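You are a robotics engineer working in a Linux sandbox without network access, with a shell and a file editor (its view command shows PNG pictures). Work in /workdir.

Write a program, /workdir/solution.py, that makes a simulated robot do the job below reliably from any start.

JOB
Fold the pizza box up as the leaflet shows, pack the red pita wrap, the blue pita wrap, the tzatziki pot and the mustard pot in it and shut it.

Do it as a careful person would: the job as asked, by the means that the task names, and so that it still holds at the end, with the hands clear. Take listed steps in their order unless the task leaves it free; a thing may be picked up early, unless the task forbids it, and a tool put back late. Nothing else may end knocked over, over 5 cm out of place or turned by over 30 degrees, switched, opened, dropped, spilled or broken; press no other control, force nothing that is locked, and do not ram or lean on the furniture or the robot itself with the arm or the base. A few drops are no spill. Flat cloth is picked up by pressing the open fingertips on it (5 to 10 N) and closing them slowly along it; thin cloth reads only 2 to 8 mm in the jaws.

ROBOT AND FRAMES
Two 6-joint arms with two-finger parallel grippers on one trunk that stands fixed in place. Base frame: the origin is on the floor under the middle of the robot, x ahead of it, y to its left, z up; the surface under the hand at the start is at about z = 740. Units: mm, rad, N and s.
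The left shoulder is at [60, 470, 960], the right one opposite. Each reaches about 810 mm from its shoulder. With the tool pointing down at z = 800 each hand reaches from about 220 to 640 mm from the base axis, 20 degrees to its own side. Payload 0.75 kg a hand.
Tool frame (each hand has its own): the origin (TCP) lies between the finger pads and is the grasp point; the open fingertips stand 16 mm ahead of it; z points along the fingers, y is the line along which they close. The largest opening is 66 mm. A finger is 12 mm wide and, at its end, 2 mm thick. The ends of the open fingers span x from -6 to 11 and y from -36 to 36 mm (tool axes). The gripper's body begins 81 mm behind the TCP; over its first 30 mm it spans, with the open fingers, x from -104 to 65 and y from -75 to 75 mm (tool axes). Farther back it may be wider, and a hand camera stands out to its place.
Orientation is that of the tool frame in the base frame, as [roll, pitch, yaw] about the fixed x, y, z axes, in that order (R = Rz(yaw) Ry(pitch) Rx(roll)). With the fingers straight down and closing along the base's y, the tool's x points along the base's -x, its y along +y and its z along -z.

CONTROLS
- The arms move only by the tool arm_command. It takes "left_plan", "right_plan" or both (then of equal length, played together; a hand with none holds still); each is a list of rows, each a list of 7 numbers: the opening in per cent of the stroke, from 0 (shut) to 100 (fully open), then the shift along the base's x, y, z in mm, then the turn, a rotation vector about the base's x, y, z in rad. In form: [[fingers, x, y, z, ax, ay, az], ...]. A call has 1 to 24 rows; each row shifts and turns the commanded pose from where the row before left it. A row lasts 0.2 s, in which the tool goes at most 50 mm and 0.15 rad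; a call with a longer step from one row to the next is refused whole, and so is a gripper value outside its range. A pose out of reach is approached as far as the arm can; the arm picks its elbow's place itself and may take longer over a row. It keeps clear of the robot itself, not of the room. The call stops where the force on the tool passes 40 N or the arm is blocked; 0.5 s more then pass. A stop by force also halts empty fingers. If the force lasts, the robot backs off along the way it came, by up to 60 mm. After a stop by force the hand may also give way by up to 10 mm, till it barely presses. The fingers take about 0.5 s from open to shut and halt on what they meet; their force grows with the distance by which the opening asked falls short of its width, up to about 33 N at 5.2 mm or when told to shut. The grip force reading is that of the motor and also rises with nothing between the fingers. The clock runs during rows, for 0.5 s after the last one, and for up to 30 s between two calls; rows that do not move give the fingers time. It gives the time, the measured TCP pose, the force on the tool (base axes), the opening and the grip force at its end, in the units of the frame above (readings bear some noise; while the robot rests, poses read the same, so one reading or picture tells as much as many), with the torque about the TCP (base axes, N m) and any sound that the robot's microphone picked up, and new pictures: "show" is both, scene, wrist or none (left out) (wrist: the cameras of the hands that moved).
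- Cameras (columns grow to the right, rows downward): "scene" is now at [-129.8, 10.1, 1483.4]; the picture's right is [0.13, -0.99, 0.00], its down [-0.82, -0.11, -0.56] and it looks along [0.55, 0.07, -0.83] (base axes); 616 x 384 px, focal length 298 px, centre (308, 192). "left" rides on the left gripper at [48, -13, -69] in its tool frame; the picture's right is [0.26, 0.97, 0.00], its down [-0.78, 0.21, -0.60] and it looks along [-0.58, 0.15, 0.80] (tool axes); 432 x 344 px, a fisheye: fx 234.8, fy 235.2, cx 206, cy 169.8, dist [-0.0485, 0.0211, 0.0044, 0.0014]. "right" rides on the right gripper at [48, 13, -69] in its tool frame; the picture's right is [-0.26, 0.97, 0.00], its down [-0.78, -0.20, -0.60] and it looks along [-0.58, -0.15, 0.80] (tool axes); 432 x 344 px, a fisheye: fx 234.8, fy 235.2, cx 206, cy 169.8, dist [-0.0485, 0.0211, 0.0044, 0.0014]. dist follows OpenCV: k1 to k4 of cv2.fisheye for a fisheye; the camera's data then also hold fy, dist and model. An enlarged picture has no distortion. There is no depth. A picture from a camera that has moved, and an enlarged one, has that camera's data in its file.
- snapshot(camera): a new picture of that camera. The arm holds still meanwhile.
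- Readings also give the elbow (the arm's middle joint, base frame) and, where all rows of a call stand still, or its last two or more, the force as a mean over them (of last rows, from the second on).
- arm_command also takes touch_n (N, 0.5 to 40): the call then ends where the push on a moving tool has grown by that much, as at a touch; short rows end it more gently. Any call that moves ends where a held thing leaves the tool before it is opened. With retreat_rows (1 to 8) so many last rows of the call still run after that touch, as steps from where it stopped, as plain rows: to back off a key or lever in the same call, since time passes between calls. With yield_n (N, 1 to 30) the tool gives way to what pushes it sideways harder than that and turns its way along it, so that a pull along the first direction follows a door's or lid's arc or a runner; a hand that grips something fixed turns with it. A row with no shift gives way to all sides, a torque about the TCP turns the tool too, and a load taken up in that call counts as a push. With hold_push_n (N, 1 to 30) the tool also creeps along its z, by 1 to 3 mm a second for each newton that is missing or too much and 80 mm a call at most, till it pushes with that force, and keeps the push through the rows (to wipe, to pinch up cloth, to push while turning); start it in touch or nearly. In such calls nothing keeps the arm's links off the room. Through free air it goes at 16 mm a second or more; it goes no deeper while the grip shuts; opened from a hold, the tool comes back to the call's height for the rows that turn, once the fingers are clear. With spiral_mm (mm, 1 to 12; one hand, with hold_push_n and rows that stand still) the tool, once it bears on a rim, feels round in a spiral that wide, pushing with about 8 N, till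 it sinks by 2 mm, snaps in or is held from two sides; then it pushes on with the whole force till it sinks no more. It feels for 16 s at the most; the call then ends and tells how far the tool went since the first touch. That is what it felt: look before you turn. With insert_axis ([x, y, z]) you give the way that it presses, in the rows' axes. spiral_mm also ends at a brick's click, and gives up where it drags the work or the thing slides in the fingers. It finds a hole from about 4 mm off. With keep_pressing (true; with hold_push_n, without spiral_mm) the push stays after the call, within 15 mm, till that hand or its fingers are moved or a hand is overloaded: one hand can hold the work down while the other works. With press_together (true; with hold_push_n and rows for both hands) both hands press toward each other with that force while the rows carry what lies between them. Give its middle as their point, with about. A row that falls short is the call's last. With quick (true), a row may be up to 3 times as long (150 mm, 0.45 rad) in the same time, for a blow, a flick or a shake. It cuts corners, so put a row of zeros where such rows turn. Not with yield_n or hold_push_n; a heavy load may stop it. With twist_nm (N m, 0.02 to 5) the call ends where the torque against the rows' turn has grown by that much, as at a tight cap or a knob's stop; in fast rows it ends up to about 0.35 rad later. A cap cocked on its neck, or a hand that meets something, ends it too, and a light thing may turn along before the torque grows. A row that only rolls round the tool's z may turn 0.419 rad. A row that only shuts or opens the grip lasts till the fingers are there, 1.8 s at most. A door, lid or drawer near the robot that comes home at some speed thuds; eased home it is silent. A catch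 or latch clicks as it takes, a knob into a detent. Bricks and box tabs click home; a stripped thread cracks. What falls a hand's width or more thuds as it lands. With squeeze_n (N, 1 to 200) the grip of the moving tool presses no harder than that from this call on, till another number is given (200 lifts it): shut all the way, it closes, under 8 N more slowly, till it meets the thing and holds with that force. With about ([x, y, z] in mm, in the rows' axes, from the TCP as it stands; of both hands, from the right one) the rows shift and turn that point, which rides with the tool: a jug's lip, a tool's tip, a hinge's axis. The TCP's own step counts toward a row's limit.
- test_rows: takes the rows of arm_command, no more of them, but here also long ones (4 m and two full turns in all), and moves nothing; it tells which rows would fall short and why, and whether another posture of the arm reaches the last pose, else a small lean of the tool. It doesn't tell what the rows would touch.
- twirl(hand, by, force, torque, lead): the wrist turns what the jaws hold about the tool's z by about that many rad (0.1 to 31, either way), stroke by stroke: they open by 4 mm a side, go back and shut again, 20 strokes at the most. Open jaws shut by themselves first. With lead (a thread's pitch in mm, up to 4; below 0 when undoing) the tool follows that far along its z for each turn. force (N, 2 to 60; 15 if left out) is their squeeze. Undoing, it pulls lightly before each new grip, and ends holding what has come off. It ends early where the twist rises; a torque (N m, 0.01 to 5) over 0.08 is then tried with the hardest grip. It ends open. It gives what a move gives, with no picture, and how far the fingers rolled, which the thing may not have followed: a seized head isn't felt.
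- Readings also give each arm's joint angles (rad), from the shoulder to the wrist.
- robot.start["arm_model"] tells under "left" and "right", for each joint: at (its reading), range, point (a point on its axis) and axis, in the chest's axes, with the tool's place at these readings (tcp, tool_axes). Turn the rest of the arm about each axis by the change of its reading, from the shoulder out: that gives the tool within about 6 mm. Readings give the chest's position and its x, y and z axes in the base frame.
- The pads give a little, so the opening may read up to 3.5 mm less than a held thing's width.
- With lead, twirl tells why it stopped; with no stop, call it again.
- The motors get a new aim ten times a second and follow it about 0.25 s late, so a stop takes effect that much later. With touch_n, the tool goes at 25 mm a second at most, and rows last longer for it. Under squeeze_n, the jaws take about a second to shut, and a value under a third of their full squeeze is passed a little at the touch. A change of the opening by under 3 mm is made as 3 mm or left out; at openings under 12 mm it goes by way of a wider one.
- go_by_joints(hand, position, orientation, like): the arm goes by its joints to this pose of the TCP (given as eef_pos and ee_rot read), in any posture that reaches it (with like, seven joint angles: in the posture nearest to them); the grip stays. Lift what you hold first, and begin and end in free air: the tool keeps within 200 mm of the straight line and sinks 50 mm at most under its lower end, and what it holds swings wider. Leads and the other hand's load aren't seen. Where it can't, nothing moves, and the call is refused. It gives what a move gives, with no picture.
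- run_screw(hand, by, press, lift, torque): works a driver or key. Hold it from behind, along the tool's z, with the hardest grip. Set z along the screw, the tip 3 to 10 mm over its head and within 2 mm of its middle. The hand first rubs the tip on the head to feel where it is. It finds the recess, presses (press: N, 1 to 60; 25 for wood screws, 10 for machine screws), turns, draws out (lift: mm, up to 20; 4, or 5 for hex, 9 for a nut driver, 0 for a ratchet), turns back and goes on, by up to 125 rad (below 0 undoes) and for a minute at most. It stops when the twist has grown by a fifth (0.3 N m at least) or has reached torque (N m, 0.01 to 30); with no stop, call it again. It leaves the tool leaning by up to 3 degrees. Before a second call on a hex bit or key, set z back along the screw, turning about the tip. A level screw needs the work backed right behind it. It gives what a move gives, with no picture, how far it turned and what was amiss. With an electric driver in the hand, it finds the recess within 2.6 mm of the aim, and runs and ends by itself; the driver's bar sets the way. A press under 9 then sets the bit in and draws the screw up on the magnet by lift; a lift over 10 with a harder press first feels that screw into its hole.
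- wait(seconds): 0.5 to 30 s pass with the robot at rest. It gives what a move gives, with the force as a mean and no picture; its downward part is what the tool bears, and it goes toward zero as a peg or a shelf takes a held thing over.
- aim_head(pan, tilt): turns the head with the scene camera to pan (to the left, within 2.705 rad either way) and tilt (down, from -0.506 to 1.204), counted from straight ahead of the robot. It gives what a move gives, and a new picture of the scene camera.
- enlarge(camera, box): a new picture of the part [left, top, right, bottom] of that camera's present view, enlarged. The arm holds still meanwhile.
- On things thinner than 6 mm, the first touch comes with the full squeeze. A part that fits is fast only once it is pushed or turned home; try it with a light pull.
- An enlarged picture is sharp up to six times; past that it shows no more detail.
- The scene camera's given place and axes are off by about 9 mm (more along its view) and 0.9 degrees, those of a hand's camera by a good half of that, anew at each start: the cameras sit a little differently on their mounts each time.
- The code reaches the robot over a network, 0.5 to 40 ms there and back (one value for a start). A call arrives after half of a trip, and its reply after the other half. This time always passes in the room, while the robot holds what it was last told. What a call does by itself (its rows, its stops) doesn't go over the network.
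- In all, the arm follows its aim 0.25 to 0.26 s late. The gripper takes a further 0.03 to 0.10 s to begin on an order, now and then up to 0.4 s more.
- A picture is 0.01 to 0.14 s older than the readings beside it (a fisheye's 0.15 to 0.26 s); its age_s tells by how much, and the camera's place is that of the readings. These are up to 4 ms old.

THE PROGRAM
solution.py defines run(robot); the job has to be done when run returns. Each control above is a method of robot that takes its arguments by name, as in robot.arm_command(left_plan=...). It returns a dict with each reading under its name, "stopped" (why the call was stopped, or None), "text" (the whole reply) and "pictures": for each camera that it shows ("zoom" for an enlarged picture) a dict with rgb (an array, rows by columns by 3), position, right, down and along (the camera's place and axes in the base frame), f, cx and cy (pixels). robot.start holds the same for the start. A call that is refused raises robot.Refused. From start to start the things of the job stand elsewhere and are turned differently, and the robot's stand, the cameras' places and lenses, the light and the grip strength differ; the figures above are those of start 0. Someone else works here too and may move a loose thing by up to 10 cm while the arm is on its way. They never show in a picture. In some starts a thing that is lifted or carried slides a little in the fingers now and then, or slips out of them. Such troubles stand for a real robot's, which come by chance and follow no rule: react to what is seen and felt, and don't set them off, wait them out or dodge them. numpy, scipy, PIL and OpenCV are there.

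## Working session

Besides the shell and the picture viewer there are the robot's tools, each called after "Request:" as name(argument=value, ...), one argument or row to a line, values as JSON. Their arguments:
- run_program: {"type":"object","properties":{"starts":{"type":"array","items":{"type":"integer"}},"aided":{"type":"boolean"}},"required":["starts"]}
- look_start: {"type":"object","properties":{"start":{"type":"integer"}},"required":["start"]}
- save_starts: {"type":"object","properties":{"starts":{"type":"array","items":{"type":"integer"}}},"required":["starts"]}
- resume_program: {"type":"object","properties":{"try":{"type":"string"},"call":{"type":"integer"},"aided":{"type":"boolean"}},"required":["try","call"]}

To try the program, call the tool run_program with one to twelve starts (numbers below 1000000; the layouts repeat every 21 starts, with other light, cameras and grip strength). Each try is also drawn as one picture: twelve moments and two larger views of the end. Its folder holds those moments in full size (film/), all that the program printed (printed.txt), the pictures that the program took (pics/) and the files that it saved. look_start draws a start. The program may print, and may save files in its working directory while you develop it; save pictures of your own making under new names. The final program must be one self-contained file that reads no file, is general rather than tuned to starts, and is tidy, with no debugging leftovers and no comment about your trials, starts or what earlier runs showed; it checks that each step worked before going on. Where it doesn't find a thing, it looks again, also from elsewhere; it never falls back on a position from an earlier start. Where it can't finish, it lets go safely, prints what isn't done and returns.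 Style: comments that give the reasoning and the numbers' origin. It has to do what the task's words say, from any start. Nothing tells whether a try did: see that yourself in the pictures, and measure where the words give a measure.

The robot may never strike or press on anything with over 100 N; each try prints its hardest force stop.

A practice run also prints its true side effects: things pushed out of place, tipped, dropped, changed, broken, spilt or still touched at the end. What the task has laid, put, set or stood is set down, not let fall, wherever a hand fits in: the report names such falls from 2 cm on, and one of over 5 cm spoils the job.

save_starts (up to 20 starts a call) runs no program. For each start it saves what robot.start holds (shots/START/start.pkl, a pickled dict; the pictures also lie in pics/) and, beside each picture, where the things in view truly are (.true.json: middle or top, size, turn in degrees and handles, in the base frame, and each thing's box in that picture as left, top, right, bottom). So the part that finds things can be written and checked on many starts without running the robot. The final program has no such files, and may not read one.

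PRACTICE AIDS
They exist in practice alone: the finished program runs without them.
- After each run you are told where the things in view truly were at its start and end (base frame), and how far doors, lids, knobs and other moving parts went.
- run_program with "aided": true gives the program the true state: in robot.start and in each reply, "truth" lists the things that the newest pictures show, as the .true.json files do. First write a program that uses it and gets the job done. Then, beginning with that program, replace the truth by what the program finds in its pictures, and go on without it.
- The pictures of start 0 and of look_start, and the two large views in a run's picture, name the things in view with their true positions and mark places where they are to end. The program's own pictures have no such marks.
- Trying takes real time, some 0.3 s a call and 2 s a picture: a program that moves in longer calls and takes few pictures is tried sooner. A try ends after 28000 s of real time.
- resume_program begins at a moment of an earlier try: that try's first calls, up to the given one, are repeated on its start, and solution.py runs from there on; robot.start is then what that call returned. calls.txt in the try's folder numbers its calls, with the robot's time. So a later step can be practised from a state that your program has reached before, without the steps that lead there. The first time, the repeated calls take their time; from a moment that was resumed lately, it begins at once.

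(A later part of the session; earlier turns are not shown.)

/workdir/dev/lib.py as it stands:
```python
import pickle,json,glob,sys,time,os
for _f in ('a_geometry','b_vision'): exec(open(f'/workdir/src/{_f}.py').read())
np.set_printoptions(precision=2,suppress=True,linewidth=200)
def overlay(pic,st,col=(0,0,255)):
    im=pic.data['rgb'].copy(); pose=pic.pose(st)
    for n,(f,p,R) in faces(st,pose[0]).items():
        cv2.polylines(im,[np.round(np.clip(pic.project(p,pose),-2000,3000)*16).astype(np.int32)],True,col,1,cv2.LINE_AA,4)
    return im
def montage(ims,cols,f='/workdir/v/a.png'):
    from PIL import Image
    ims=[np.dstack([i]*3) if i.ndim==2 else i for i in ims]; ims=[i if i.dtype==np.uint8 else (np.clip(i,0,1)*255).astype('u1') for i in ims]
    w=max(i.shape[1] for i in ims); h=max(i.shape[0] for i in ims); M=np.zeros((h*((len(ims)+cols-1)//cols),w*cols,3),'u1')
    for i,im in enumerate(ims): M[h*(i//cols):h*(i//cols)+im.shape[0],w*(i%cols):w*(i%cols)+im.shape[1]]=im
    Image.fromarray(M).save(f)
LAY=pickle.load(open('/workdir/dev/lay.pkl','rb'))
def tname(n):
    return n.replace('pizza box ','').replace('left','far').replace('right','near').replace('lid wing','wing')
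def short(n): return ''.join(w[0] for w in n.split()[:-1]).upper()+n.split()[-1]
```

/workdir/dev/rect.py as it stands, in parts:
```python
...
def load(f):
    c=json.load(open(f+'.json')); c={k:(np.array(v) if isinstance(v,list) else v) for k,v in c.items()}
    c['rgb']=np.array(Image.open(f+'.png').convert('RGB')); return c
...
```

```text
                                                                         ~~~~~~^^
  File "solution.py", line 677, in look
    raise Setback('the box is not to be seen as expected')
<run_path>.Setback: the box is not to be seen as expected

start 3: the program ran to its end; ended at 122 s after 101 calls; force stops 0; side effects: none; picture: runs/060_start3/film.png
truly, at the start (base frame, mm): pizza box middle [416.0, 186.0, 741.0], turned -169.0 degrees; red pita wrap middle [646.0, 366.0, 757.0], turned 71.0 degrees; pizza box inside top [417.0, 185.0, 743.0], turned -169.0 degrees; blue pita wrap middle [510.0, -303.0, 757.0], turned -10.0 degrees; tzatziki pot middle [302.0, 506.0, 756.0], turned -15.0 degrees; mustard pot middle [314.0, -262.0, 756.0], turned -121.0 degrees; pizza box right lid wing middle [353.0, -92.0, 741.0], turned to 0.0 degrees (shut 90.0, open 0.0); pizza box right back ear middle [318.0, 33.0, 741.0], turned to 0.0 degrees (shut 90.0, open 0.0); pizza box lid middle [467.0, -66.0, 741.0], turned to 0.0 degrees (shut 90.0, open 0.0); pizza box back wall middle [442.0, 57.0, 741.0], turned to -0.0 degrees (shut 90.0, open 0.0); pizza box lid flap middle [491.0, -185.0, 741.0], turned to 0.0 degrees (shut 90.0, open 0.0); pizza box wall top middle [385.0, 342.0, 741.0], turned to 0.0 degrees (shut 90.0, open 0.0); pizza box inner wall middle [380.0, 369.0, 741.0], turned to 0.0 degrees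 (shut 90.0, open 0.0); pizza box front wall middle [391.0, 315.0, 741.0], turned to -0.0 degrees (shut 90.0, open 0.0); pizza box right side middle [293.0, 161.0, 741.0], turned to 0.0 degrees (shut 90.0, open 0.0); pizza box left lid wing middle [582.0, -46.0, 741.0], turned to 0.0 degrees (shut 90.0, open 0.0)
truly, at the end (base frame, mm): pizza box middle [416.0, 186.0, 741.0], turned -169.0 degrees; red pita wrap middle [646.0, 366.0, 757.0], turned 71.0 degrees; pizza box inside top [417.0, 185.0, 743.0], turned -169.0 degrees; blue pita wrap middle [510.0, -303.0, 757.0], turned -10.0 degrees; tzatziki pot middle [302.0, 506.0, 756.0], turned -15.0 degrees; mustard pot middle [314.0, -262.0, 756.0], turned -121.0 degrees; pizza box inner wall middle [380.0, 369.0, 741.0], turned to 0.0 degrees (shut 90.0, open 0.0); pizza box wall top middle [385.0, 342.0, 741.0], turned to 0.0 degrees (shut 90.0, open 0.0); pizza box front wall middle [391.0, 315.0, 741.0], turned to -0.0 degrees (shut 90.0, open 0.0); pizza box right front ear middle [267.0, 291.0, 741.0], turned to -0.0 degrees (shut 90.0, open 0.0); pizza box left front ear middle [514.0, 341.0, 741.0], turned to -0.0 degrees (shut 90.0, open 0.0); pizza box right side middle [293.0, 161.0, 741.0], turned to 0.0 degrees (shut 90.0, open 0.0); pizza box lid flap middle [491.0, -185.0, 741.0], turned to 0.0 degrees (shut 90.0, open 0.0); pizza box left side middle [540.0, 211.0, 741.0], turned to 0.0 degrees (shut 90.0, open 0.0); pizza box right lid wing middle [353.0, -92.0, 741.0], turned to 0.0 degrees (shut 90.0, open 0.0)
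truly, parts that move: pizza box right lid wing turns from 90 (shut) to 0 (open) degrees: 0 at the start, 0 to 0 on the way, 0 at the end; pizza box right back ear turns from 90 (shut) to 0 (open) degrees: 0 at the start, 0 to 0 on the way, 0 at the end; pizza box lid turns from 90 (shut) to 0 (open) degrees: 0 at the start, 0 to 0 on the way, 0 at the end; pizza box back wall turns from 90 (shut) to 0 (open) degrees: -0 at the start, -0 to -0 on the way, -0 at the end; pizza box lid flap turns from 90 (shut) to 0 (open) degrees: 0 at the start, 0 to 0 on the way, 0 at the end; pizza box wall top turns from 90 (shut) to 0 (open) degrees: 0 at the start, 0 to 0 on the way, 0 at the end; pizza box inner wall turns from 90 (shut) to 0 (open) degrees: 0 at the start, 0 to 0 on the way, 0 at the end; pizza box front wall turns from 90 (shut) to 0 (open) degrees: -0 at the start, -0 to -0 on the way, -0 at the end

start 8: the program crashed; ended at 6 s after 6 calls; force stops 0; side effects: none; picture: runs/060_start8/film.png
truly, at the start (base frame, mm): pizza box middle [381.0, 212.0, 741.0], turned 171.0 degrees; red pita wrap middle [560.0, 547.0, 757.0], turned -91.0 degrees; pizza box inside top [381.0, 210.0, 743.0], turned 171.0 degrees; blue pita wrap middle [313.0, -349.0, 757.0], turned -155.0 degrees; tzatziki pot middle [415.0, 501.0, 756.0], turned 41.0 degrees; mustard pot middle [470.0, -366.0, 756.0], turned 80.0 degrees; pizza box lid middle [342.0, -42.0, 741.0], turned to 0.0 degrees (shut 90.0, open 0.0); pizza box right lid wing middle [226.0, -28.0, 741.0], turned to 0.0 degrees (shut 90.0, open 0.0); pizza box back wall middle [361.0, 82.0, 741.0], turned to -0.0 degrees (shut 90.0, open 0.0); pizza box right back ear middle [237.0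, 102.0, 741.0], turned to 0.0 degrees (shut 90.0, open 0.0); pizza box lid flap middle [323.0, -162.0, 741.0], turned to 0.0 degrees (shut 90.0, open 0.0); pizza box wall top middle [405.0, 369.0, 741.0], turned to 0.0 degrees (shut 90.0, open 0.0); pizza box left lid wing middle [456.0, -63.0, 741.0], turned to 0.0 degrees (shut 90.0, open 0.0); pizza box front wall middle [401.0, 342.0, 741.0], turned to -0.0 degrees (shut 90.0, open 0.0); pizza box left front ear middle [526.0, 324.0, 741.0], turned to -0.0 degrees (shut 90.0, open 0.0); pizza box inner wall middle [409.0, 396.0, 741.0], turned to 0.0 degrees (shut 90.0, open 0.0)
truly, at the end (base frame, mm): pizza box middle [381.0, 212.0, 741.0], turned 171.0 degrees; red pita wrap middle [560.0, 547.0, 757.0], turned -91.0 degrees; pizza box inside top [381.0, 210.0, 743.0], turned 171.0 degrees; blue pita wrap middle [313.0, -349.0, 757.0], turned -155.0 degrees; tzatziki pot middle [415.0, 501.0, 756.0], turned 41.0 degrees; mustard pot middle [470.0, -366.0, 756.0], turned 80.0 degrees; pizza box inner wall middle [409.0, 396.0, 741.0], turned to 0.0 degrees (shut 90.0, open 0.0); pizza box right front ear middle [277.0, 362.0, 741.0], turned to -0.0 degrees (shut 90.0, open 0.0); pizza box wall top middle [405.0, 369.0, 741.0], turned to 0.0 degrees (shut 90.0, open 0.0); pizza box front wall middle [401.0, 342.0, 741.0], turned to -0.0 degrees (shut 90.0, open 0.0); pizza box left front ear middle [526.0, 324.0, 741.0], turned to -0.0 degrees (shut 90.0, open 0.0); pizza box right side middle [256.0, 231.0, 741.0], turned to 0.0 degrees (shut 90.0, open 0.0); pizza box lid flap middle [323.0, -162.0, 741.0], turned to 0.0 degrees (shut 90.0, open 0.0); pizza box left side middle [506.0, 193.0, 741.0],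 turned to 0.0 degrees (shut 90.0, open 0.0); pizza box right back ear middle [237.0, 102.0, 741.0], turned to 0.0 degrees (shut 90.0, open 0.0)
truly, parts that move: pizza box lid turns from 90 (shut) to 0 (open) degrees: 0 at the start, 0 to 0 on the way, 0 at the end; pizza box right lid wing turns from 90 (shut) to 0 (open) degrees: 0 at the start, 0 to 0 on the way, 0 at the end; pizza box back wall turns from 90 (shut) to 0 (open) degrees: -0 at the start, -0 to -0 on the way, -0 at the end; pizza box right back ear turns from 90 (shut) to 0 (open) degrees: 0 at the start, 0 to 0 on the way, 0 at the end; pizza box lid flap turns from 90 (shut) to 0 (open) degrees: 0 at the start, 0 to 0 on the way, 0 at the end; pizza box wall top turns from 90 (shut) to 0 (open) degrees: 0 at the start, 0 to 0 on the way, 0 at the end; pizza box left lid wing turns from 90 (shut) to 0 (open) degrees: 0 at the start, 0 to 0 on the way, 0 at the end; pizza box front wall turns from 90 (shut) to 0 (open) degrees: -0 at the start, -0 to -0 on the way, -0 at the end
Traceback (most recent call last):
  File "solution.py", line 753, in run
    w.state.update(search_box(w.table(), w.state, range(-180, 180, 4))); w.look(); w.survey(); w.look(); w.table()
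                                                                         ~~~~~~^^
  File "solution.py", line 677, in look
    raise Setback('the box is not to be seen as expected')
<run_path>.Setback: the box is not to be seen as expected

start 9: the program crashed; ended at 5 s after 6 calls; force stops 0; side effects: none; picture: runs/060_start9/film.png
truly, at the start (base frame, mm): pizza box middle [440.0, 49.0, 741.0], turned -178.0 degrees; red pita wrap middle [567.0, 480.0, 757.0], turned 115.0 degrees; pizza box inside top [440.0, 48.0, 743.0], turned -178.0 degrees; blue pita wrap middle [454.0, -490.0, 757.0], turned 80.0 degrees; tzatziki pot middle [401.0, 416.0, 756.0], turned -63.0 degrees; mustard pot middle [281.0, -305.0, 756.0], turned -124.0 degrees; pizza box right back ear middle [320.0, -87.0, 741.0], turned to 0.0 degrees (shut 90.0, open 0.0); pizza box right lid wing middle [335.0, -216.0, 741.0], turned to 0.0 degrees (shut 90.0, open 0.0); pizza box back wall middle [446.0, -82.0, 741.0], turned to -0.0 degrees (shut 90.0, open 0.0); pizza box front wall middle [435.0, 180.0, 741.0], turned to -0.0 degrees (shut 90.0, open 0.0); pizza box right front ear middle [309.0, 176.0, 741.0], turned to -0.0 degrees (shut 90.0, open 0.0); pizza box wall top middle [434.0, 208.0, 741.0], turned to 0.0 degrees (shut 90.0, open 0.0); pizza box inner wall middle [432.0, 236.0, 741.0], turned to 0.0 degrees (shut 90.0, open 0.0); pizza box lid middle [451.0, -208.0, 741.0], turned to 0.0 degrees (shut 90.0, open 0.0); pizza box right side middle [314.0, 44.0, 741.0], turned to 0.0 degrees (shut 90.0, open 0.0); pizza box left front ear middle [561.0, 187.0, 741.0], turned to -0.0 degrees (shut 90.0, open 0.0)
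truly, at the end (base frame, mm): pizza box middle [440.0, 49.0, 741.0], turned -178.0 degrees; red pita wrap middle [567.0, 480.0, 757.0], turned 115.0 degrees; pizza box inside top [440.0, 48.0, 743.0], turned -178.0 degrees; blue pita wrap middle [454.0, -490.0, 757.0], turned 80.0 degrees; tzatziki pot middle [401.0, 416.0, 756.0], turned -63.0 degrees; mustard pot middle [281.0, -305.0, 756.0], turned -124.0 degrees; light bulb middle [200.0, 670.0, 1060.0], turned 90.0 degrees; pizza box lid flap middle [456.0, -329.0, 741.0], turned to 0.0 degrees (shut 90.0, open 0.0); pizza box right lid wing middle [335.0, -216.0, 741.0], turned to 0.0 degrees (shut 90.0, open 0.0); pizza box inner wall middle [432.0, 236.0, 741.0], turned to 0.0 degrees (shut 90.0, open 0.0); pizza box wall top middle [434.0, 208.0, 741.0], turned to 0.0 degrees (shut 90.0, open 0.0); pizza box lid middle [451.0, -208.0, 741.0], turned to 0.0 degrees (shut 90.0, open 0.0); pizza box right front ear middle [309.0, 176.0, 741.0], turned to -0.0 degrees (shut 90.0, open 0.0); pizza box front wall middle [435.0, 180.0, 741.0], turned to -0.0 degrees (shut 90.0, open 0.0); pizza box left lid wing middle [568.0, -206.0, 741.0], turned to 0.0 degrees (shut 90.0, open 0.0); battery charger middle [370.0, 880.0, 839.0], turned -180.0 degrees
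truly, parts that move: pizza box right back ear turns from 90 (shut) to 0 (open) degrees: 0 at the start, 0 to 0 on the way, 0 at the end; pizza box right lid wing turns from 90 (shut) to 0 (open) degrees: 0 at the start, 0 to 0 on the way, 0 at the end; pizza box back wall turns from 90 (shut) to 0 (open) degrees: -0 at the start, -0 to -0 on the way, -0 at the end; pizza box front wall turns from 90 (shut) to 0 (open) degrees: -0 at the start, -0 to -0 on the way, -0 at the end; pizza box right front ear turns from 90 (shut) to 0 (open) degrees: -0 at the start, -0 to -0 on the way, -0 at the end; pizza box wall top turns from 90 (shut) to 0 (open) degrees: 0 at the start, 0 to 0 on the way, 0 at the end; pizza box inner wall turns from 90 (shut) to 0 (open) degrees: 0 at the start, 0 to 0 on the way, 0 at the end; pizza box lid turns from 90 (shut) to 0 (open) degrees: 0 at the start, 0 to 0 on the way, 0 at the end
Traceback (most recent call last):
  File "solution.py", line 753, in run
    w.state.update(search_box(w.table(), w.state, range(-180, 180, 4))); w.look(); w.survey(); w.look(); w.table()
                                                                         ~~~~~~^^
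  File "solution.py", line 677, in look
    raise Setback('the box is not to be seen as expected')
<run_path>.Setback: the box is not to be seen as expected

start 12: the program ran to its end; ended at 120 s after 100 calls; force stops 0; side effects: none; picture: runs/060_start12/film.png
truly, at the start (base frame, mm): pizza box middle [438.0, 43.0, 741.0], turned -177.0 degrees; red pita wrap middle [658.0, 427.0, 757.0], turned 61.0 degrees; pizza box inside top [438.0, 42.0, 743.0], turned -177.0 degrees; blue pita wrap middle [367.0, -406.0, 757.0], turned -104.0 degrees; tzatziki pot middle [384.0, 376.0, 756.0], turned 171.0 degrees; mustard pot middle [596.0, -437.0, 756.0], turned 27.0 degrees; pizza box right front ear middle [304.0, 168.0, 741.0], turned to -0.0 degrees (shut 90.0, open 0.0); pizza box right back ear middle [320.0, -95.0, 741.0], turned to 0.0 degrees (shut 90.0, open 0.0); pizza box right side middle [312.0, 36.0, 741.0], turned to 0.0 degrees (shut 90.0, open 0.0); pizza box front wall middle [430.0, 174.0, 741.0], turned to -0.0 degrees (shut 90.0, open 0.0); pizza box wall top middle [429.0, 202.0, 741.0], turned to 0.0 degrees (shut 90.0, open 0.0); pizza box right lid wing middle [337.0, -224.0, 741.0], turned to 0.0 degrees (shut 90.0, open 0.0); pizza box inner wall middle [427.0, 230.0, 741.0], turned to 0.0 degrees (shut 90.0, open 0.0); pizza box back wall middle [446.0, -88.0, 741.0], turned to -0.0 degrees (shut 90.0, open 0.0); pizza box lid middle [453.0, -214.0, 741.0], turned to 0.0 degrees (shut 90.0, open 0.0); pizza box left front ear middle [556.0, 183.0, 741.0], turned to -0.0 degrees (shut 90.0, open 0.0)
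truly, at the end (base frame, mm): pizza box middle [438.0, 43.0, 741.0], turned -177.0 degrees; red pita wrap middle [658.0, 427.0, 757.0], turned 61.0 degrees; pizza box inside top [438.0, 42.0, 743.0], turned -177.0 degrees; blue pita wrap middle [367.0, -406.0, 757.0], turned -104.0 degrees; tzatziki pot middle [384.0, 376.0, 756.0], turned 171.0 degrees; mustard pot middle [596.0, -437.0, 756.0], turned 27.0 degrees; pizza box lid flap middle [460.0, -335.0, 741.0], turned to 0.0 degrees (shut 90.0, open 0.0); light bulb middle [200.0, 720.0, 1060.0], turned 90.0 degrees; pizza box right lid wing middle [337.0, -224.0, 741.0], turned to 0.0 degrees (shut 90.0, open 0.0); pizza box inner wall middle [427.0, 230.0, 741.0], turned to 0.0 degrees (shut 90.0, open 0.0); pizza box lid middle [453.0, -214.0, 741.0], turned to 0.0 degrees (shut 90.0, open 0.0); pizza box wall top middle [429.0, 202.0, 741.0], turned to 0.0 degrees (shut 90.0, open 0.0); pizza box right front ear middle [304.0, 168.0, 741.0], turned to -0.0 degrees (shut 90.0, open 0.0); pizza box front wall middle [430.0, 174.0, 741.0], turned to -0.0 degrees (shut 90.0, open 0.0); pizza box left lid wing middle [569.0, -210.0, 741.0], turned to 0.0 degrees (shut 90.0, open 0.0); pizza box left front ear middle [556.0, 183.0, 741.0], turned to -0.0 degrees (shut 90.0, open 0.0)
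truly, parts that move: pizza box right front ear turns from 90 (shut) to 0 (open) degrees: -0 at the start, -0 to -0 on the way, -0 at the end; pizza box right back ear turns from 90 (shut) to 0 (open) degrees: 0 at the start, 0 to 0 on the way, 0 at the end; pizza box right side turns from 90 (shut) to 0 (open) degrees: 0 at the start, 0 to 0 on the way, 0 at the end; pizza box front wall turns from 90 (shut) to 0 (open) degrees: -0 at the start, -0 to -0 on the way, -0 at the end; pizza box wall top turns from 90 (shut) to 0 (open) degrees: 0 at the start, 0 to 0 on the way, 0 at the end; pizza box right lid wing turns from 90 (shut) to 0 (open) degrees: 0 at the start, 0 to 0 on the way, 0 at the end; pizza box inner wall turns from 90 (shut) to 0 (open) degrees: 0 at the start, 0 to 0 on the way, 0 at the end; pizza box back wall turns from 90 (shut) to 0 (open) degrees: -0 at the start, -0 to -0 on the way, -0 at the end

start 14: the program ran to its end; ended at 123 s after 101 calls; force stops 0; side effects: none; picture: runs/060_start14/film.png
truly, at the start (base frame, mm): pizza box middle [428.0, 116.0, 741.0], turned 158.0 degrees; red pita wrap middle [392.0, 493.0, 757.0], turned -121.0 degrees; pizza box inside top [428.0, 114.0, 743.0], turned 158.0 degrees; blue pita wrap middle [531.0, -413.0, 757.0], turned -7.0 degrees; tzatziki pot middle [326.0, 352.0, 756.0], turned 31.0 degrees; mustard pot middle [417.0, -347.0, 756.0], turned 177.0 degrees; pizza box right front ear middle [360.0, 285.0, 741.0], turned to -0.0 degrees (shut 90.0, open 0.0); pizza box front wall middle [476.0, 238.0, 741.0], turned to -0.0 degrees (shut 90.0, open 0.0); pizza box wall top middle [487.0, 264.0, 741.0], turned to -0.0 degrees (shut 90.0, open 0.0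); pizza box inner wall middle [497.0, 289.0, 741.0], turned to 0.0 degrees (shut 90.0, open 0.0); pizza box right side middle [311.0, 162.0, 741.0], turned to 0.0 degrees (shut 90.0, open 0.0); pizza box right lid wing middle [224.0, -84.0, 741.0], turned to 0.0 degrees (shut 90.0, open 0.0); pizza box lid middle [333.0, -123.0, 741.0], turned to 0.0 degrees (shut 90.0, open 0.0); pizza box right back ear middle [263.0, 41.0, 741.0], turned to 0.0 degrees (shut 90.0, open 0.0); pizza box back wall middle [380.0, -6.0, 741.0], turned to -0.0 degrees (shut 90.0, open 0.0); pizza box left front ear middle [594.0, 193.0, 741.0], turned to -0.0 degrees (shut 90.0, open 0.0)
truly, at the end (base frame, mm): pizza box middle [428.0, 116.0, 741.0], turned 158.0 degrees; red pita wrap middle [392.0, 493.0, 757.0], turned -121.0 degrees; pizza box inside top [428.0, 114.0, 743.0], turned 158.0 degrees; blue pita wrap middle [531.0, -413.0, 757.0], turned -7.0 degrees; tzatziki pot middle [326.0, 352.0, 756.0], turned 31.0 degrees; mustard pot middle [417.0, -347.0, 756.0], turned 177.0 degrees; light bulb middle [200.0, 670.0, 1060.0], turned 90.0 degrees; pizza box right front ear middle [360.0, 285.0, 741.0], turned to -0.0 degrees (shut 90.0, open 0.0); light bulb middle [120.0, 670.0, 1060.0], turned 90.0 degrees; pizza box lid flap middle [289.0, -236.0, 741.0], turned to 0.0 degrees (shut 90.0, open 0.0); pizza box inner wall middle [497.0, 289.0, 741.0], turned to 0.0 degrees (shut 90.0, open 0.0); pizza box wall top middle [487.0, 264.0, 741.0], turned to -0.0 degrees (shut 90.0, open 0.0); pizza box front wall middle [476.0, 238.0, 741.0], turned to -0.0 degrees (shut 90.0, open 0.0); pizza box right side middle [311.0, 162.0, 741.0], turned to 0.0 degrees (shut 90.0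, open 0.0); pizza box left lid wing middle [440.0, -169.0, 741.0], turned to 0.0 degrees (shut 90.0, open 0.0); pizza box lid middle [333.0, -123.0, 741.0], turned to 0.0 degrees (shut 90.0, open 0.0)
truly, parts that move: pizza box right front ear turns from 90 (shut) to 0 (open) degrees: -0 at the start, -0 to -0 on the way, -0 at the end; pizza box front wall turns from 90 (shut) to 0 (open) degrees: -0 at the start, -0 to -0 on the way, -0 at the end; pizza box wall top turns from 90 (shut) to 0 (open) degrees: -0 at the start, -0 to -0 on the way, -0 at the end; pizza box inner wall turns from 90 (shut) to 0 (open) degrees: 0 at the start, 0 to 0 on the way, 0 at the end; pizza box right side turns from 90 (shut) to 0 (open) degrees: 0 at the start, 0 to 0 on the way, 0 at the end; pizza box right lid wing turns from 90 (shut) to 0 (open) degrees: 0 at the start, 0 to 0 on the way, 0 at the end; pizza box lid turns from 90 (shut) to 0 (open) degrees: 0 at the start, 0 to 0 on the way, 0 at the end; pizza box right back ear turns from 90 (shut) to 0 (open) degrees: 0 at the start, 0 to 0 on the way, 0 at the end

start 17: the program crashed; ended at 5 s after 6 calls; force stops 0; side effects: none; picture: runs/060_start17/film.png
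truly, at the start (base frame, mm): pizza box middle [408.0, 104.0, 741.0], turned 170.0 degrees; red pita wrap middle [550.0, 432.0, 757.0], turned -138.0 degrees; pizza box inside top [407.0, 103.0, 743.0], turned 170.0 degrees; blue pita wrap middle [521.0, -430.0, 757.0], turned -67.0 degrees; tzatziki pot middle [309.0, 378.0, 756.0], turned 58.0 degrees; mustard pot middle [335.0, -362.0, 756.0], turned -9.0 degrees; pizza box lid middle [364.0, -149.0, 741.0], turned to 0.0 degrees (shut 90.0, open 0.0); pizza box right lid wing middle [249.0, -133.0, 741.0], turned to 0.0 degrees (shut 90.0, open 0.0); pizza box back wall middle [386.0, -25.0, 741.0], turned to -0.0 degrees (shut 90.0, open 0.0); pizza box right back ear middle [262.0, -4.0, 741.0], turned to 0.0 degrees (shut 90.0, open 0.0); pizza box left lid wing middle [479.0, -172.0, 741.0], turned to 0.0 degrees (shut 90.0, open 0.0); pizza box lid flap middle [344.0, -269.0, 741.0], turned to 0.0 degrees (shut 90.0, open 0.0); pizza box right front ear middle [306.0, 256.0, 741.0], turned to -0.0 degrees (shut 90.0, open 0.0); pizza box front wall middle [430.0, 234.0, 741.0], turned to -0.0 degrees (shut 90.0, open 0.0); pizza box wall top middle [434.0, 261.0, 741.0], turned to -0.0 degrees (shut 90.0, open 0.0); pizza box left back ear middle [510.0, -46.0, 741.0], turned to 0.0 degrees (shut 90.0, open 0.0)
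truly, at the end (base frame, mm): pizza box middle [408.0, 104.0, 741.0], turned 170.0 degrees; red pita wrap middle [550.0, 432.0, 757.0], turned -138.0 degrees; pizza box inside top [407.0, 103.0, 743.0], turned 170.0 degrees; blue pita wrap middle [521.0, -430.0, 757.0], turned -67.0 degrees; tzatziki pot middle [309.0, 378.0, 756.0], turned 58.0 degrees; mustard pot middle [335.0, -362.0, 756.0], turned -9.0 degrees; light bulb middle [200.0, 670.0, 1060.0], turned 90.0 degrees; pizza box lid flap middle [344.0, -269.0, 741.0], turned to 0.0 degrees (shut 90.0, open 0.0); pizza box inner wall middle [439.0, 288.0, 741.0], turned to 0.0 degrees (shut 90.0, open 0.0); pizza box right front ear middle [306.0, 256.0, 741.0], turned to -0.0 degrees (shut 90.0, open 0.0); pizza box wall top middle [434.0, 261.0, 741.0], turned to -0.0 degrees (shut 90.0, open 0.0); pizza box front wall middle [430.0, 234.0, 741.0], turned to -0.0 degrees (shut 90.0, open 0.0); pizza box lid middle [364.0, -149.0, 741.0], turned to 0.0 degrees (shut 90.0, open 0.0); pizza box left lid wing middle [479.0, -172.0, 741.0], turned to 0.0 degrees (shut 90.0, open 0.0); pizza box left front ear middle [554.0, 214.0, 741.0], turned to -0.0 degrees (shut 90.0, open 0.0); pizza box right lid wing middle [249.0, -133.0, 741.0], turned to 0.0 degrees (shut 90.0, open 0.0)
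truly, parts that move: pizza box lid turns from 90 (shut) to 0 (open) degrees: 0 at the start, 0 to 0 on the way, 0 at the end; pizza box right lid wing turns from 90 (shut) to 0 (open) degrees: 0 at the start, 0 to 0 on the way, 0 at the end; pizza box back wall turns from 90 (shut) to 0 (open) degrees: -0 at the start, -0 to -0 on the way, -0 at the end; pizza box right back ear turns from 90 (shut) to 0 (open) degrees: 0 at the start, 0 to 0 on the way, 0 at the end; pizza box left lid wing turns from 90 (shut) to 0 (open) degrees: 0 at the start, 0 to 0 on the way, 0 at the end; pizza box lid flap turns from 90 (shut) to 0 (open) degrees: 0 at the start, 0 to 0 on the way, 0 at the end; pizza box right front ear turns from 90 (shut) to 0 (open) degrees: -0 at the start, -0 to -0 on the way, -0 at the end; pizza box front wall turns from 90 (shut) to 0 (open) degrees: -0 at the start, -0 to -0 on the way, -0 at the end
Traceback (most recent call last):
  File "solution.py", line 753, in run
    w.state.update(search_box(w.table(), w.state, range(-180, 180, 4))); w.look(); w.survey(); w.look(); w.table()
                                                                         ~~~~~~^^
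  File "solution.py", line 677, in look
    raise Setback('the box is not to be seen as expected')
<run_path>.Setback: the box is not to be seen as expected

start 18: the program ran to its end; ended at 143 s after 104 calls; force stops 0; side effects: none; picture: runs/060_start18/film.png
truly, at the start (base frame, mm): pizza box middle [397.0, 43.0, 741.0], turned 161.0 degrees; red pita wrap middle [612.0, 403.0, 757.0], turned 76.0 degrees; pizza box inside top [397.0, 42.0, 743.0], turned 161.0 degrees; blue pita wrap middle [503.0, -300.0, 757.0], turned 105.0 degrees; tzatziki pot middle [462.0, 444.0, 756.0], turned -73.0 degrees; mustard pot middle [439.0, -423.0, 756.0], turned -36.0 degrees; pizza box back wall middle [354.0, -80.0, 741.0], turned to -0.0 degrees (shut 90.0, open 0.0); pizza box lid middle [312.0, -199.0, 741.0], turned to 0.0 degrees (shut 90.0, open 0.0); pizza box right back ear middle [235.0, -38.0, 741.0], turned to 0.0 degrees (shut 90.0, open 0.0); pizza box right lid wing middle [201.0, -164.0, 741.0], turned to 0.0 degrees (shut 90.0, open 0.0); pizza box left back ear middle [473.0, -122.0, 741.0], turned to 0.0 degrees (shut 90.0, open 0.0); pizza box left lid wing middle [421.0, -241.0, 741.0], turned to 0.0 degrees (shut 90.0, open 0.0); pizza box right front ear middle [323.0, 210.0, 741.0], turned to -0.0 degrees (shut 90.0, open 0.0); pizza box wall top middle [450.0, 194.0, 741.0], turned to 0.0 degrees (shut 90.0, open 0.0); pizza box front wall middle [441.0, 167.0, 741.0], turned to -0.0 degrees (shut 90.0, open 0.0); pizza box inner wall middle [459.0, 219.0, 741.0], turned to 0.0 degrees (shut 90.0, open 0.0)
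truly, at the end (base frame, mm): pizza box middle [397.0, 43.0, 741.0], turned 161.0 degrees; red pita wrap middle [612.0, 403.0, 757.0], turned 76.0 degrees; pizza box inside top [397.0, 42.0, 743.0], turned 161.0 degrees; blue pita wrap middle [503.0, -300.0, 757.0], turned 105.0 degrees; tzatziki pot middle [462.0, 444.0, 756.0], turned -73.0 degrees; mustard pot middle [439.0, -423.0, 756.0], turned -36.0 degrees; pizza box lid flap middle [272.0, -314.0, 741.0], turned to 0.0 degrees (shut 90.0, open 0.0); pizza box left lid wing middle [421.0, -241.0, 741.0], turned to 0.0 degrees (shut 90.0, open 0.0); pizza box right front ear middle [323.0, 210.0, 741.0], turned to -0.0 degrees (shut 90.0, open 0.0); pizza box lid middle [312.0, -199.0, 741.0], turned to 0.0 degrees (shut 90.0, open 0.0); pizza box inner wall middle [459.0, 219.0, 741.0], turned to 0.0 degrees (shut 90.0, open 0.0); pizza box wall top middle [450.0, 194.0, 741.0], turned to 0.0 degrees (shut 90.0, open 0.0); pizza box front wall middle [441.0, 167.0, 741.0], turned to -0.0 degrees (shut 90.0, open 0.0); pizza box right lid wing middle [201.0, -164.0, 741.0], turned to 0.0 degrees (shut 90.0, open 0.0); pizza box left back ear middle [473.0, -122.0, 741.0], turned to 0.0 degrees (shut 90.0, open 0.0); pizza box back wall middle [354.0, -80.0, 741.0], turned to -0.0 degrees (shut 90.0, open 0.0)
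truly, parts that move: pizza box back wall turns from 90 (shut) to 0 (open) degrees: -0 at the start, -0 to -0 on the way, -0 at the end; pizza box lid turns from 90 (shut) to 0 (open) degrees: 0 at the start, 0 to 0 on the way, 0 at the end; pizza box right back ear turns from 90 (shut) to 0 (open) degrees: 0 at the start, 0 to 0 on the way, 0 at the end; pizza box right lid wing turns from 90 (shut) to 0 (open) degrees: 0 at the start, 0 to 0 on the way, 0 at the end; pizza box left back ear turns from 90 (shut) to 0 (open) degrees: 0 at the start, 0 to 0 on the way, 0 at the end; pizza box left lid wing turns from 90 (shut) to 0 (open) degrees: 0 at the start, 0 to 0 on the way, 0 at the end; pizza box right front ear turns from 90 (shut) to 0 (open) degrees: -0 at the start, -0 to -0 on the way, -0 at the end; pizza box wall top turns from 90 (shut) to 0 (open) degrees: 0 at the start, 0 to 0 on the way, 0 at the end

start 19: the program ran to its end; ended at 119 s after 101 calls; force stops 0; side effects: none; picture: runs/060_start19/film.png
truly, at the start (base frame, mm): pizza box middle [435.0, 197.0, 741.0], turned 152.0 degrees; red pita wrap middle [514.0, 484.0, 757.0], turned 130.0 degrees; pizza box inside top [434.0, 196.0, 743.0], turned 152.0 degrees; blue pita wrap middle [682.0, -397.0, 757.0], turned 4.0 degrees; tzatziki pot middle [310.0, 435.0, 756.0], turned 20.0 degrees; mustard pot middle [315.0, -333.0, 756.0], turned -50.0 degrees; pizza box front wall middle [496.0, 313.0, 741.0], turned to -0.0 degrees (shut 90.0, open 0.0); pizza box wall top middle [509.0, 338.0, 741.0], turned to -0.0 degrees (shut 90.0, open 0.0); pizza box right front ear middle [385.0, 373.0, 741.0], turned to -0.0 degrees (shut 90.0, open 0.0); pizza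 box inner wall middle [522.0, 362.0, 741.0], turned to 0.0 degrees (shut 90.0, open 0.0); pizza box right side middle [323.0, 256.0, 741.0], turned to 0.0 degrees (shut 90.0, open 0.0); pizza box left front ear middle [608.0, 255.0, 741.0], turned to -0.0 degrees (shut 90.0, open 0.0); pizza box left side middle [547.0, 138.0, 741.0], turned to 0.0 degrees (shut 90.0, open 0.0); pizza box back wall middle [374.0, 81.0, 741.0], turned to -0.0 degrees (shut 90.0, open 0.0); pizza box right back ear middle [263.0, 140.0, 741.0], turned to 0.0 degrees (shut 90.0, open 0.0); pizza box lid middle [315.0, -30.0, 741.0], turned to 0.0 degrees (shut 90.0, open 0.0)
truly, at the end (base frame, mm): pizza box middle [435.0, 197.0, 741.0], turned 152.0 degrees; red pita wrap middle [514.0, 484.0, 757.0], turned 130.0 degrees; pizza box inside top [434.0, 196.0, 743.0], turned 152.0 degrees; blue pita wrap middle [682.0, -397.0, 757.0], turned 4.0 degrees; tzatziki pot middle [310.0, 435.0, 756.0], turned 20.0 degrees; mustard pot middle [315.0, -333.0, 756.0], turned -50.0 degrees; pizza box right front ear middle [385.0, 373.0, 741.0], turned to -0.0 degrees (shut 90.0, open 0.0); pizza box right side middle [323.0, 256.0, 741.0], turned to 0.0 degrees (shut 90.0, open 0.0); pizza box inner wall middle [522.0, 362.0, 741.0], turned to 0.0 degrees (shut 90.0, open 0.0); pizza box wall top middle [509.0, 338.0, 741.0], turned to -0.0 degrees (shut 90.0, open 0.0); pizza box front wall middle [496.0, 313.0, 741.0], turned to -0.0 degrees (shut 90.0, open 0.0); pizza box lid flap middle [258.0, -138.0, 741.0], turned to 0.0 degrees (shut 90.0, open 0.0); pizza box right back ear middle [263.0, 140.0, 741.0], turned to 0.0 degrees (shut 90.0, open 0.0); pizza box left front ear middle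 [608.0, 255.0, 741.0], turned to -0.0 degrees (shut 90.0, open 0.0); pizza box left lid wing middle [416.0, -88.0, 741.0], turned to 0.0 degrees (shut 90.0, open 0.0); pizza box back wall middle [374.0, 81.0, 741.0], turned to -0.0 degrees (shut 90.0, open 0.0)
truly, parts that move: pizza box front wall turns from 90 (shut) to 0 (open) degrees: -0 at the start, -0 to -0 on the way, -0 at the end; pizza box wall top turns from 90 (shut) to 0 (open) degrees: -0 at the start, -0 to -0 on the way, -0 at the end; pizza box right front ear turns from 90 (shut) to 0 (open) degrees: -0 at the start, -0 to -0 on the way, -0 at the end; pizza box inner wall turns from 90 (shut) to 0 (open) degrees: 0 at the start, 0 to 0 on the way, 0 at the end; pizza box right side turns from 90 (shut) to 0 (open) degrees: 0 at the start, 0 to 0 on the way, 0 at the end; pizza box left front ear turns from 90 (shut) to 0 (open) degrees: -0 at the start, -0 to -0 on the way, -0 at the end; pizza box left side turns from 90 (shut) to 0 (open) degrees: 0 at the start, 0 to 0 on the way, 0 at the end; pizza box back wall turns from 90 (shut) to 0 (open) degrees: -0 at the start, -0 to -0 on the way, -0 at the end

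start 28: the program ran to its end; ended at 122 s after 101 calls; force stops 0; side effects: none; picture: runs/060_start28/film.png
truly, at the start (base frame, mm): pizza box middle [437.0, 201.0, 741.0], turned -180.0 degrees; red pita wrap middle [302.0, 510.0, 757.0], turned 10.0 degrees; pizza box inside top [437.0, 200.0, 743.0], turned -180.0 degrees; blue pita wrap middle [550.0, -340.0, 757.0], turned -33.0 degrees; tzatziki pot middle [401.0, 487.0, 756.0], turned -160.0 degrees; mustard pot middle [278.0, -373.0, 756.0], turned -106.0 degrees; pizza box right lid wing middle [321.0, -60.0, 741.0], turned to 0.0 degrees (shut 90.0, open 0.0); pizza box front wall middle [436.0, 333.0, 741.0], turned to -0.0 degrees (shut 90.0, open 0.0); pizza box wall top middle [436.0, 360.0, 741.0], turned to 0.0 degrees (shut 90.0, open 0.0); pizza box lid middle [437.0, -56.0, 741.0], turned to 0.0 degrees (shut 90.0, open 0.0); pizza box inner wall middle [436.0, 388.0, 741.0], turned to 0.0 degrees (shut 90.0, open 0.0); pizza box right back ear middle [311.0, 70.0, 741.0], turned to 0.0 degrees (shut 90.0, open 0.0); pizza box back wall middle [437.0, 70.0, 741.0], turned to -0.0 degrees (shut 90.0, open 0.0); pizza box right front ear middle [310.0, 333.0, 741.0], turned to -0.0 degrees (shut 90.0, open 0.0); pizza box left front ear middle [562.0, 334.0, 741.0], turned to -0.0 degrees (shut 90.0, open 0.0); pizza box right side middle [311.0, 201.0, 741.0], turned to 0.0 degrees (shut 90.0, open 0.0)
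truly, at the end (base frame, mm): pizza box middle [437.0, 201.0, 741.0], turned -180.0 degrees; red pita wrap middle [302.0, 510.0, 757.0], turned 10.0 degrees; pizza box inside top [437.0, 200.0, 743.0], turned -180.0 degrees; blue pita wrap middle [550.0, -340.0, 757.0], turned -33.0 degrees; tzatziki pot middle [401.0, 487.0, 756.0], turned -160.0 degrees; mustard pot middle [278.0, -373.0, 756.0], turned -106.0 degrees; pizza box inner wall middle [436.0, 388.0, 741.0], turned to 0.0 degrees (shut 90.0, open 0.0); pizza box right front ear middle [310.0, 333.0, 741.0], turned to -0.0 degrees (shut 90.0, open 0.0); pizza box wall top middle [436.0, 360.0, 741.0], turned to 0.0 degrees (shut 90.0, open 0.0); pizza box front wall middle [436.0, 333.0, 741.0], turned to -0.0 degrees (shut 90.0, open 0.0); pizza box left front ear middle [562.0, 334.0, 741.0], turned to -0.0 degrees (shut 90.0, open 0.0); pizza box right side middle [311.0, 201.0, 741.0], turned to 0.0 degrees (shut 90.0, open 0.0); pizza box lid flap middle [438.0, -178.0, 741.0], turned to 0.0 degrees (shut 90.0, open 0.0); pizza box left side middle [563.0, 202.0, 741.0], turned to 0.0 degrees (shut 90.0, open 0.0)
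truly, parts that move: pizza box right lid wing turns from 90 (shut) to 0 (open) degrees: 0 at the start, 0 to 0 on the way, 0 at the end; pizza box front wall turns from 90 (shut) to 0 (open) degrees: -0 at the start, -0 to -0 on the way, -0 at the end; pizza box wall top turns from 90 (shut) to 0 (open) degrees: 0 at the start, 0 to 0 on the way, 0 at the end; pizza box lid turns from 90 (shut) to 0 (open) degrees: 0 at the start, 0 to 0 on the way, 0 at the end; pizza box inner wall turns from 90 (shut) to 0 (open) degrees: 0 at the start, 0 to 0 on the way, 0 at the end; pizza box right back ear turns from 90 (shut) to 0 (open) degrees: 0 at the start, 0 to 0 on the way, 0 at the end; pizza box back wall turns from 90 (shut) to 0 (open) degrees: -0 at the start, -0 to -0 on the way, -0 at the end; pizza box right front ear turns from 90 (shut) to 0 (open) degrees: -0 at the start, -0 to -0 on the way, -0 at the end
```

```bash
cd /workdir; for k in 0 3 12 14 18 19 28 1 2; do echo "== $k"; cat runs/060_start$k/out.txt | tr -s ' ' | cut -c1-230; done; cat > /tmp/t.py <<'E'
exec(open('/workdir/dev/lib.py').read())
ims=[]
for k in (0,12,28):
    log=pickle.load(open(f'/workdir/runs/060_start{k}/log.pkl','rb'))
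    ims+=[cv2.resize(e['r']['pictures']['zoom']['rgb'],(400,250),interpolation=cv2.INTER_AREA) for e in log[-4:]]
montage(ims,4)
E
python3 /tmp/t.py
```

```text
== 0
#4 4s look [390.8 79.4 -36.6] q=0.87 [-10.2 -13.6 0.4]
#93 118s survey [1. 1. 1. 1. 1. 1. 1. 0.9 0.9 0.9 0.9 0.9 0.9 0.9 0.9 0.8 0.9 0.9 1. 1. 1. 1. 1. 1. 1. 1. 1. 0.9 0.8 1. ] [ 0.4 -0. 0.1 -0.2 -3. -0. ] [ 0.8 -0. -0.3 -3.7 -0.1 0.1]
#94 118s look [408.3 89.3 -37.3] q=0.97 [ 7.3 -3.7 -0.3]
== 3
#4 5s look [402.4 186.1 11.3] q=0.63 [-13.6 0.1 0.3]
#93 117s survey [1. 1. 1. 1. 1. 1. 0.9 0.8 1. 1. 1. 1. 1. 1. 1. 0.9 1. 1. 1. 1. 1. 1. 1. 1. 1. 1. 1. 1. 1. 1. ] [-0.4 0.1 -0.2 2.2 0.1 -0.6] [-0.6 -0.3 0.3 1. 0.3 -4.9]
#94 117s look [416.9 186. 10.7] q=0.96 [ 0.9 0. -0.3]
== 12
#4 4s look [457.8 29.2 2.9] q=0.67 [ 19.8 -13.8 -0.1]
#92 116s survey [1. 1. 1. 1. 1. 1. 1. 1. 1. 1. 1. 1. 1. 1. 1. 1. 1. 0.9 1. 0.9 1. 0.8 1. 1. 1. 1. 1. 0.9 0.8 1. ] [-0.9 -0.1 0.1 2.9 -0.2 -3.7] [-1. -0.6 0.8 1.5 0.2 -1.7]
#93 116s look [438.4 41.5 2.9] q=0.97 [ 0.4 -1.5 -0.1]
== 14
#4 4s look [422.4 110.7 -21.3] q=0.75 [-5.6 -5.3 0.7]
#93 119s survey [1. 1. 1. 1. 1. 1. 1. 1. 0.9 0.9 1. 1. 0.9 1. 1. 0.9 1. 1. 1. 0.9 1. 1. 0.9 0.9 0.9 1. 1. 0.9 0.9 0.8] [ 1.2 0.4 -0.5 -3.6 -1.5 1.5] [ 0.1 0. -0.3 -0.5 -1.4 -1. ]
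#94 119s look [437.2 115.8 -21.5] q=0.96 [ 9.2 -0.2 0.5]
== 18
#4 4s look [398.1 46.9 -19.1] q=0.98 [ 1.1 3.9 -0.1]
#96 139s survey [1. 1. 1. 1. 1. 1. 1. 0.9 0.9 1. 1. 1. 1. 1. 1. 0.9 0.9 1. 0.9 0.9 0.9 1. 1. 1. 0.9 1. 1. 0.9 0.9 0.9] [-0.8 0.4 -0.6 -0.8 0.4 0.1] [-0.3 -0.2 -0.6 3.2 -2.4 -1.9]
#97 139s look [405.9 48.5 -18.5] q=0.99 [8.9 5.5 0.5]
== 19
#4 4s look [425.5 211.6 -28.6] q=0.81 [-9.5 14.6 -0.6]
#93 115s survey [1. 1. 1. 1. 1. 1. 1. 1. 0.8 0.8 1. 0.8 0.9 1. 1. 0.6 1. 0.9 0.9 0.9 1. 1. 1. 0.9 1. 1. 1. 0.9 1. 0.8] [ 1.2 0.3 -0.5 -4.1 0.9 0.3] [ 0.9 0.1 -0.2 -2.2 -0. 2.4]
#94 115s look [434.1 199.6 -27.4] q=0.98 [-0.9 2.6 0.6]
== 28
#4 5s look [441.3 183.3 0.3] q=0.62 [ 4.3 -17.7 0.3]
#93 118s survey [1. 1. 1. 1. 1. 1. 1. 1. 0.9 1. 1. 0.9 1. 1. 1. 0.9 1. 1. 0.9 1. 0.9 1. 1. 1. 1. 1. 1. 1. 1. 0.9] [ 1.4 0.4 -0.2 -4.6 0.7 0.2] [ 0.4 -0.3 0.3 -0.4 -0. -0.3]
#94 118s look [433.2 205. 0.1] q=0.97 [-3.8 4. 0.1]
== 1
#4 4s look [480. 90. -32.] q=0.54 [12. -8. -1.]
#6 4s look [480. 90. -32.] q=0.54 [12. -8. -1.]
== 2
#4 4s look [423. 36. 4.] q=0.54 [-9. -2. 1.]
#6 4s look [423. 39. 4.] q=0.54 [-9. 1. 1.]
```

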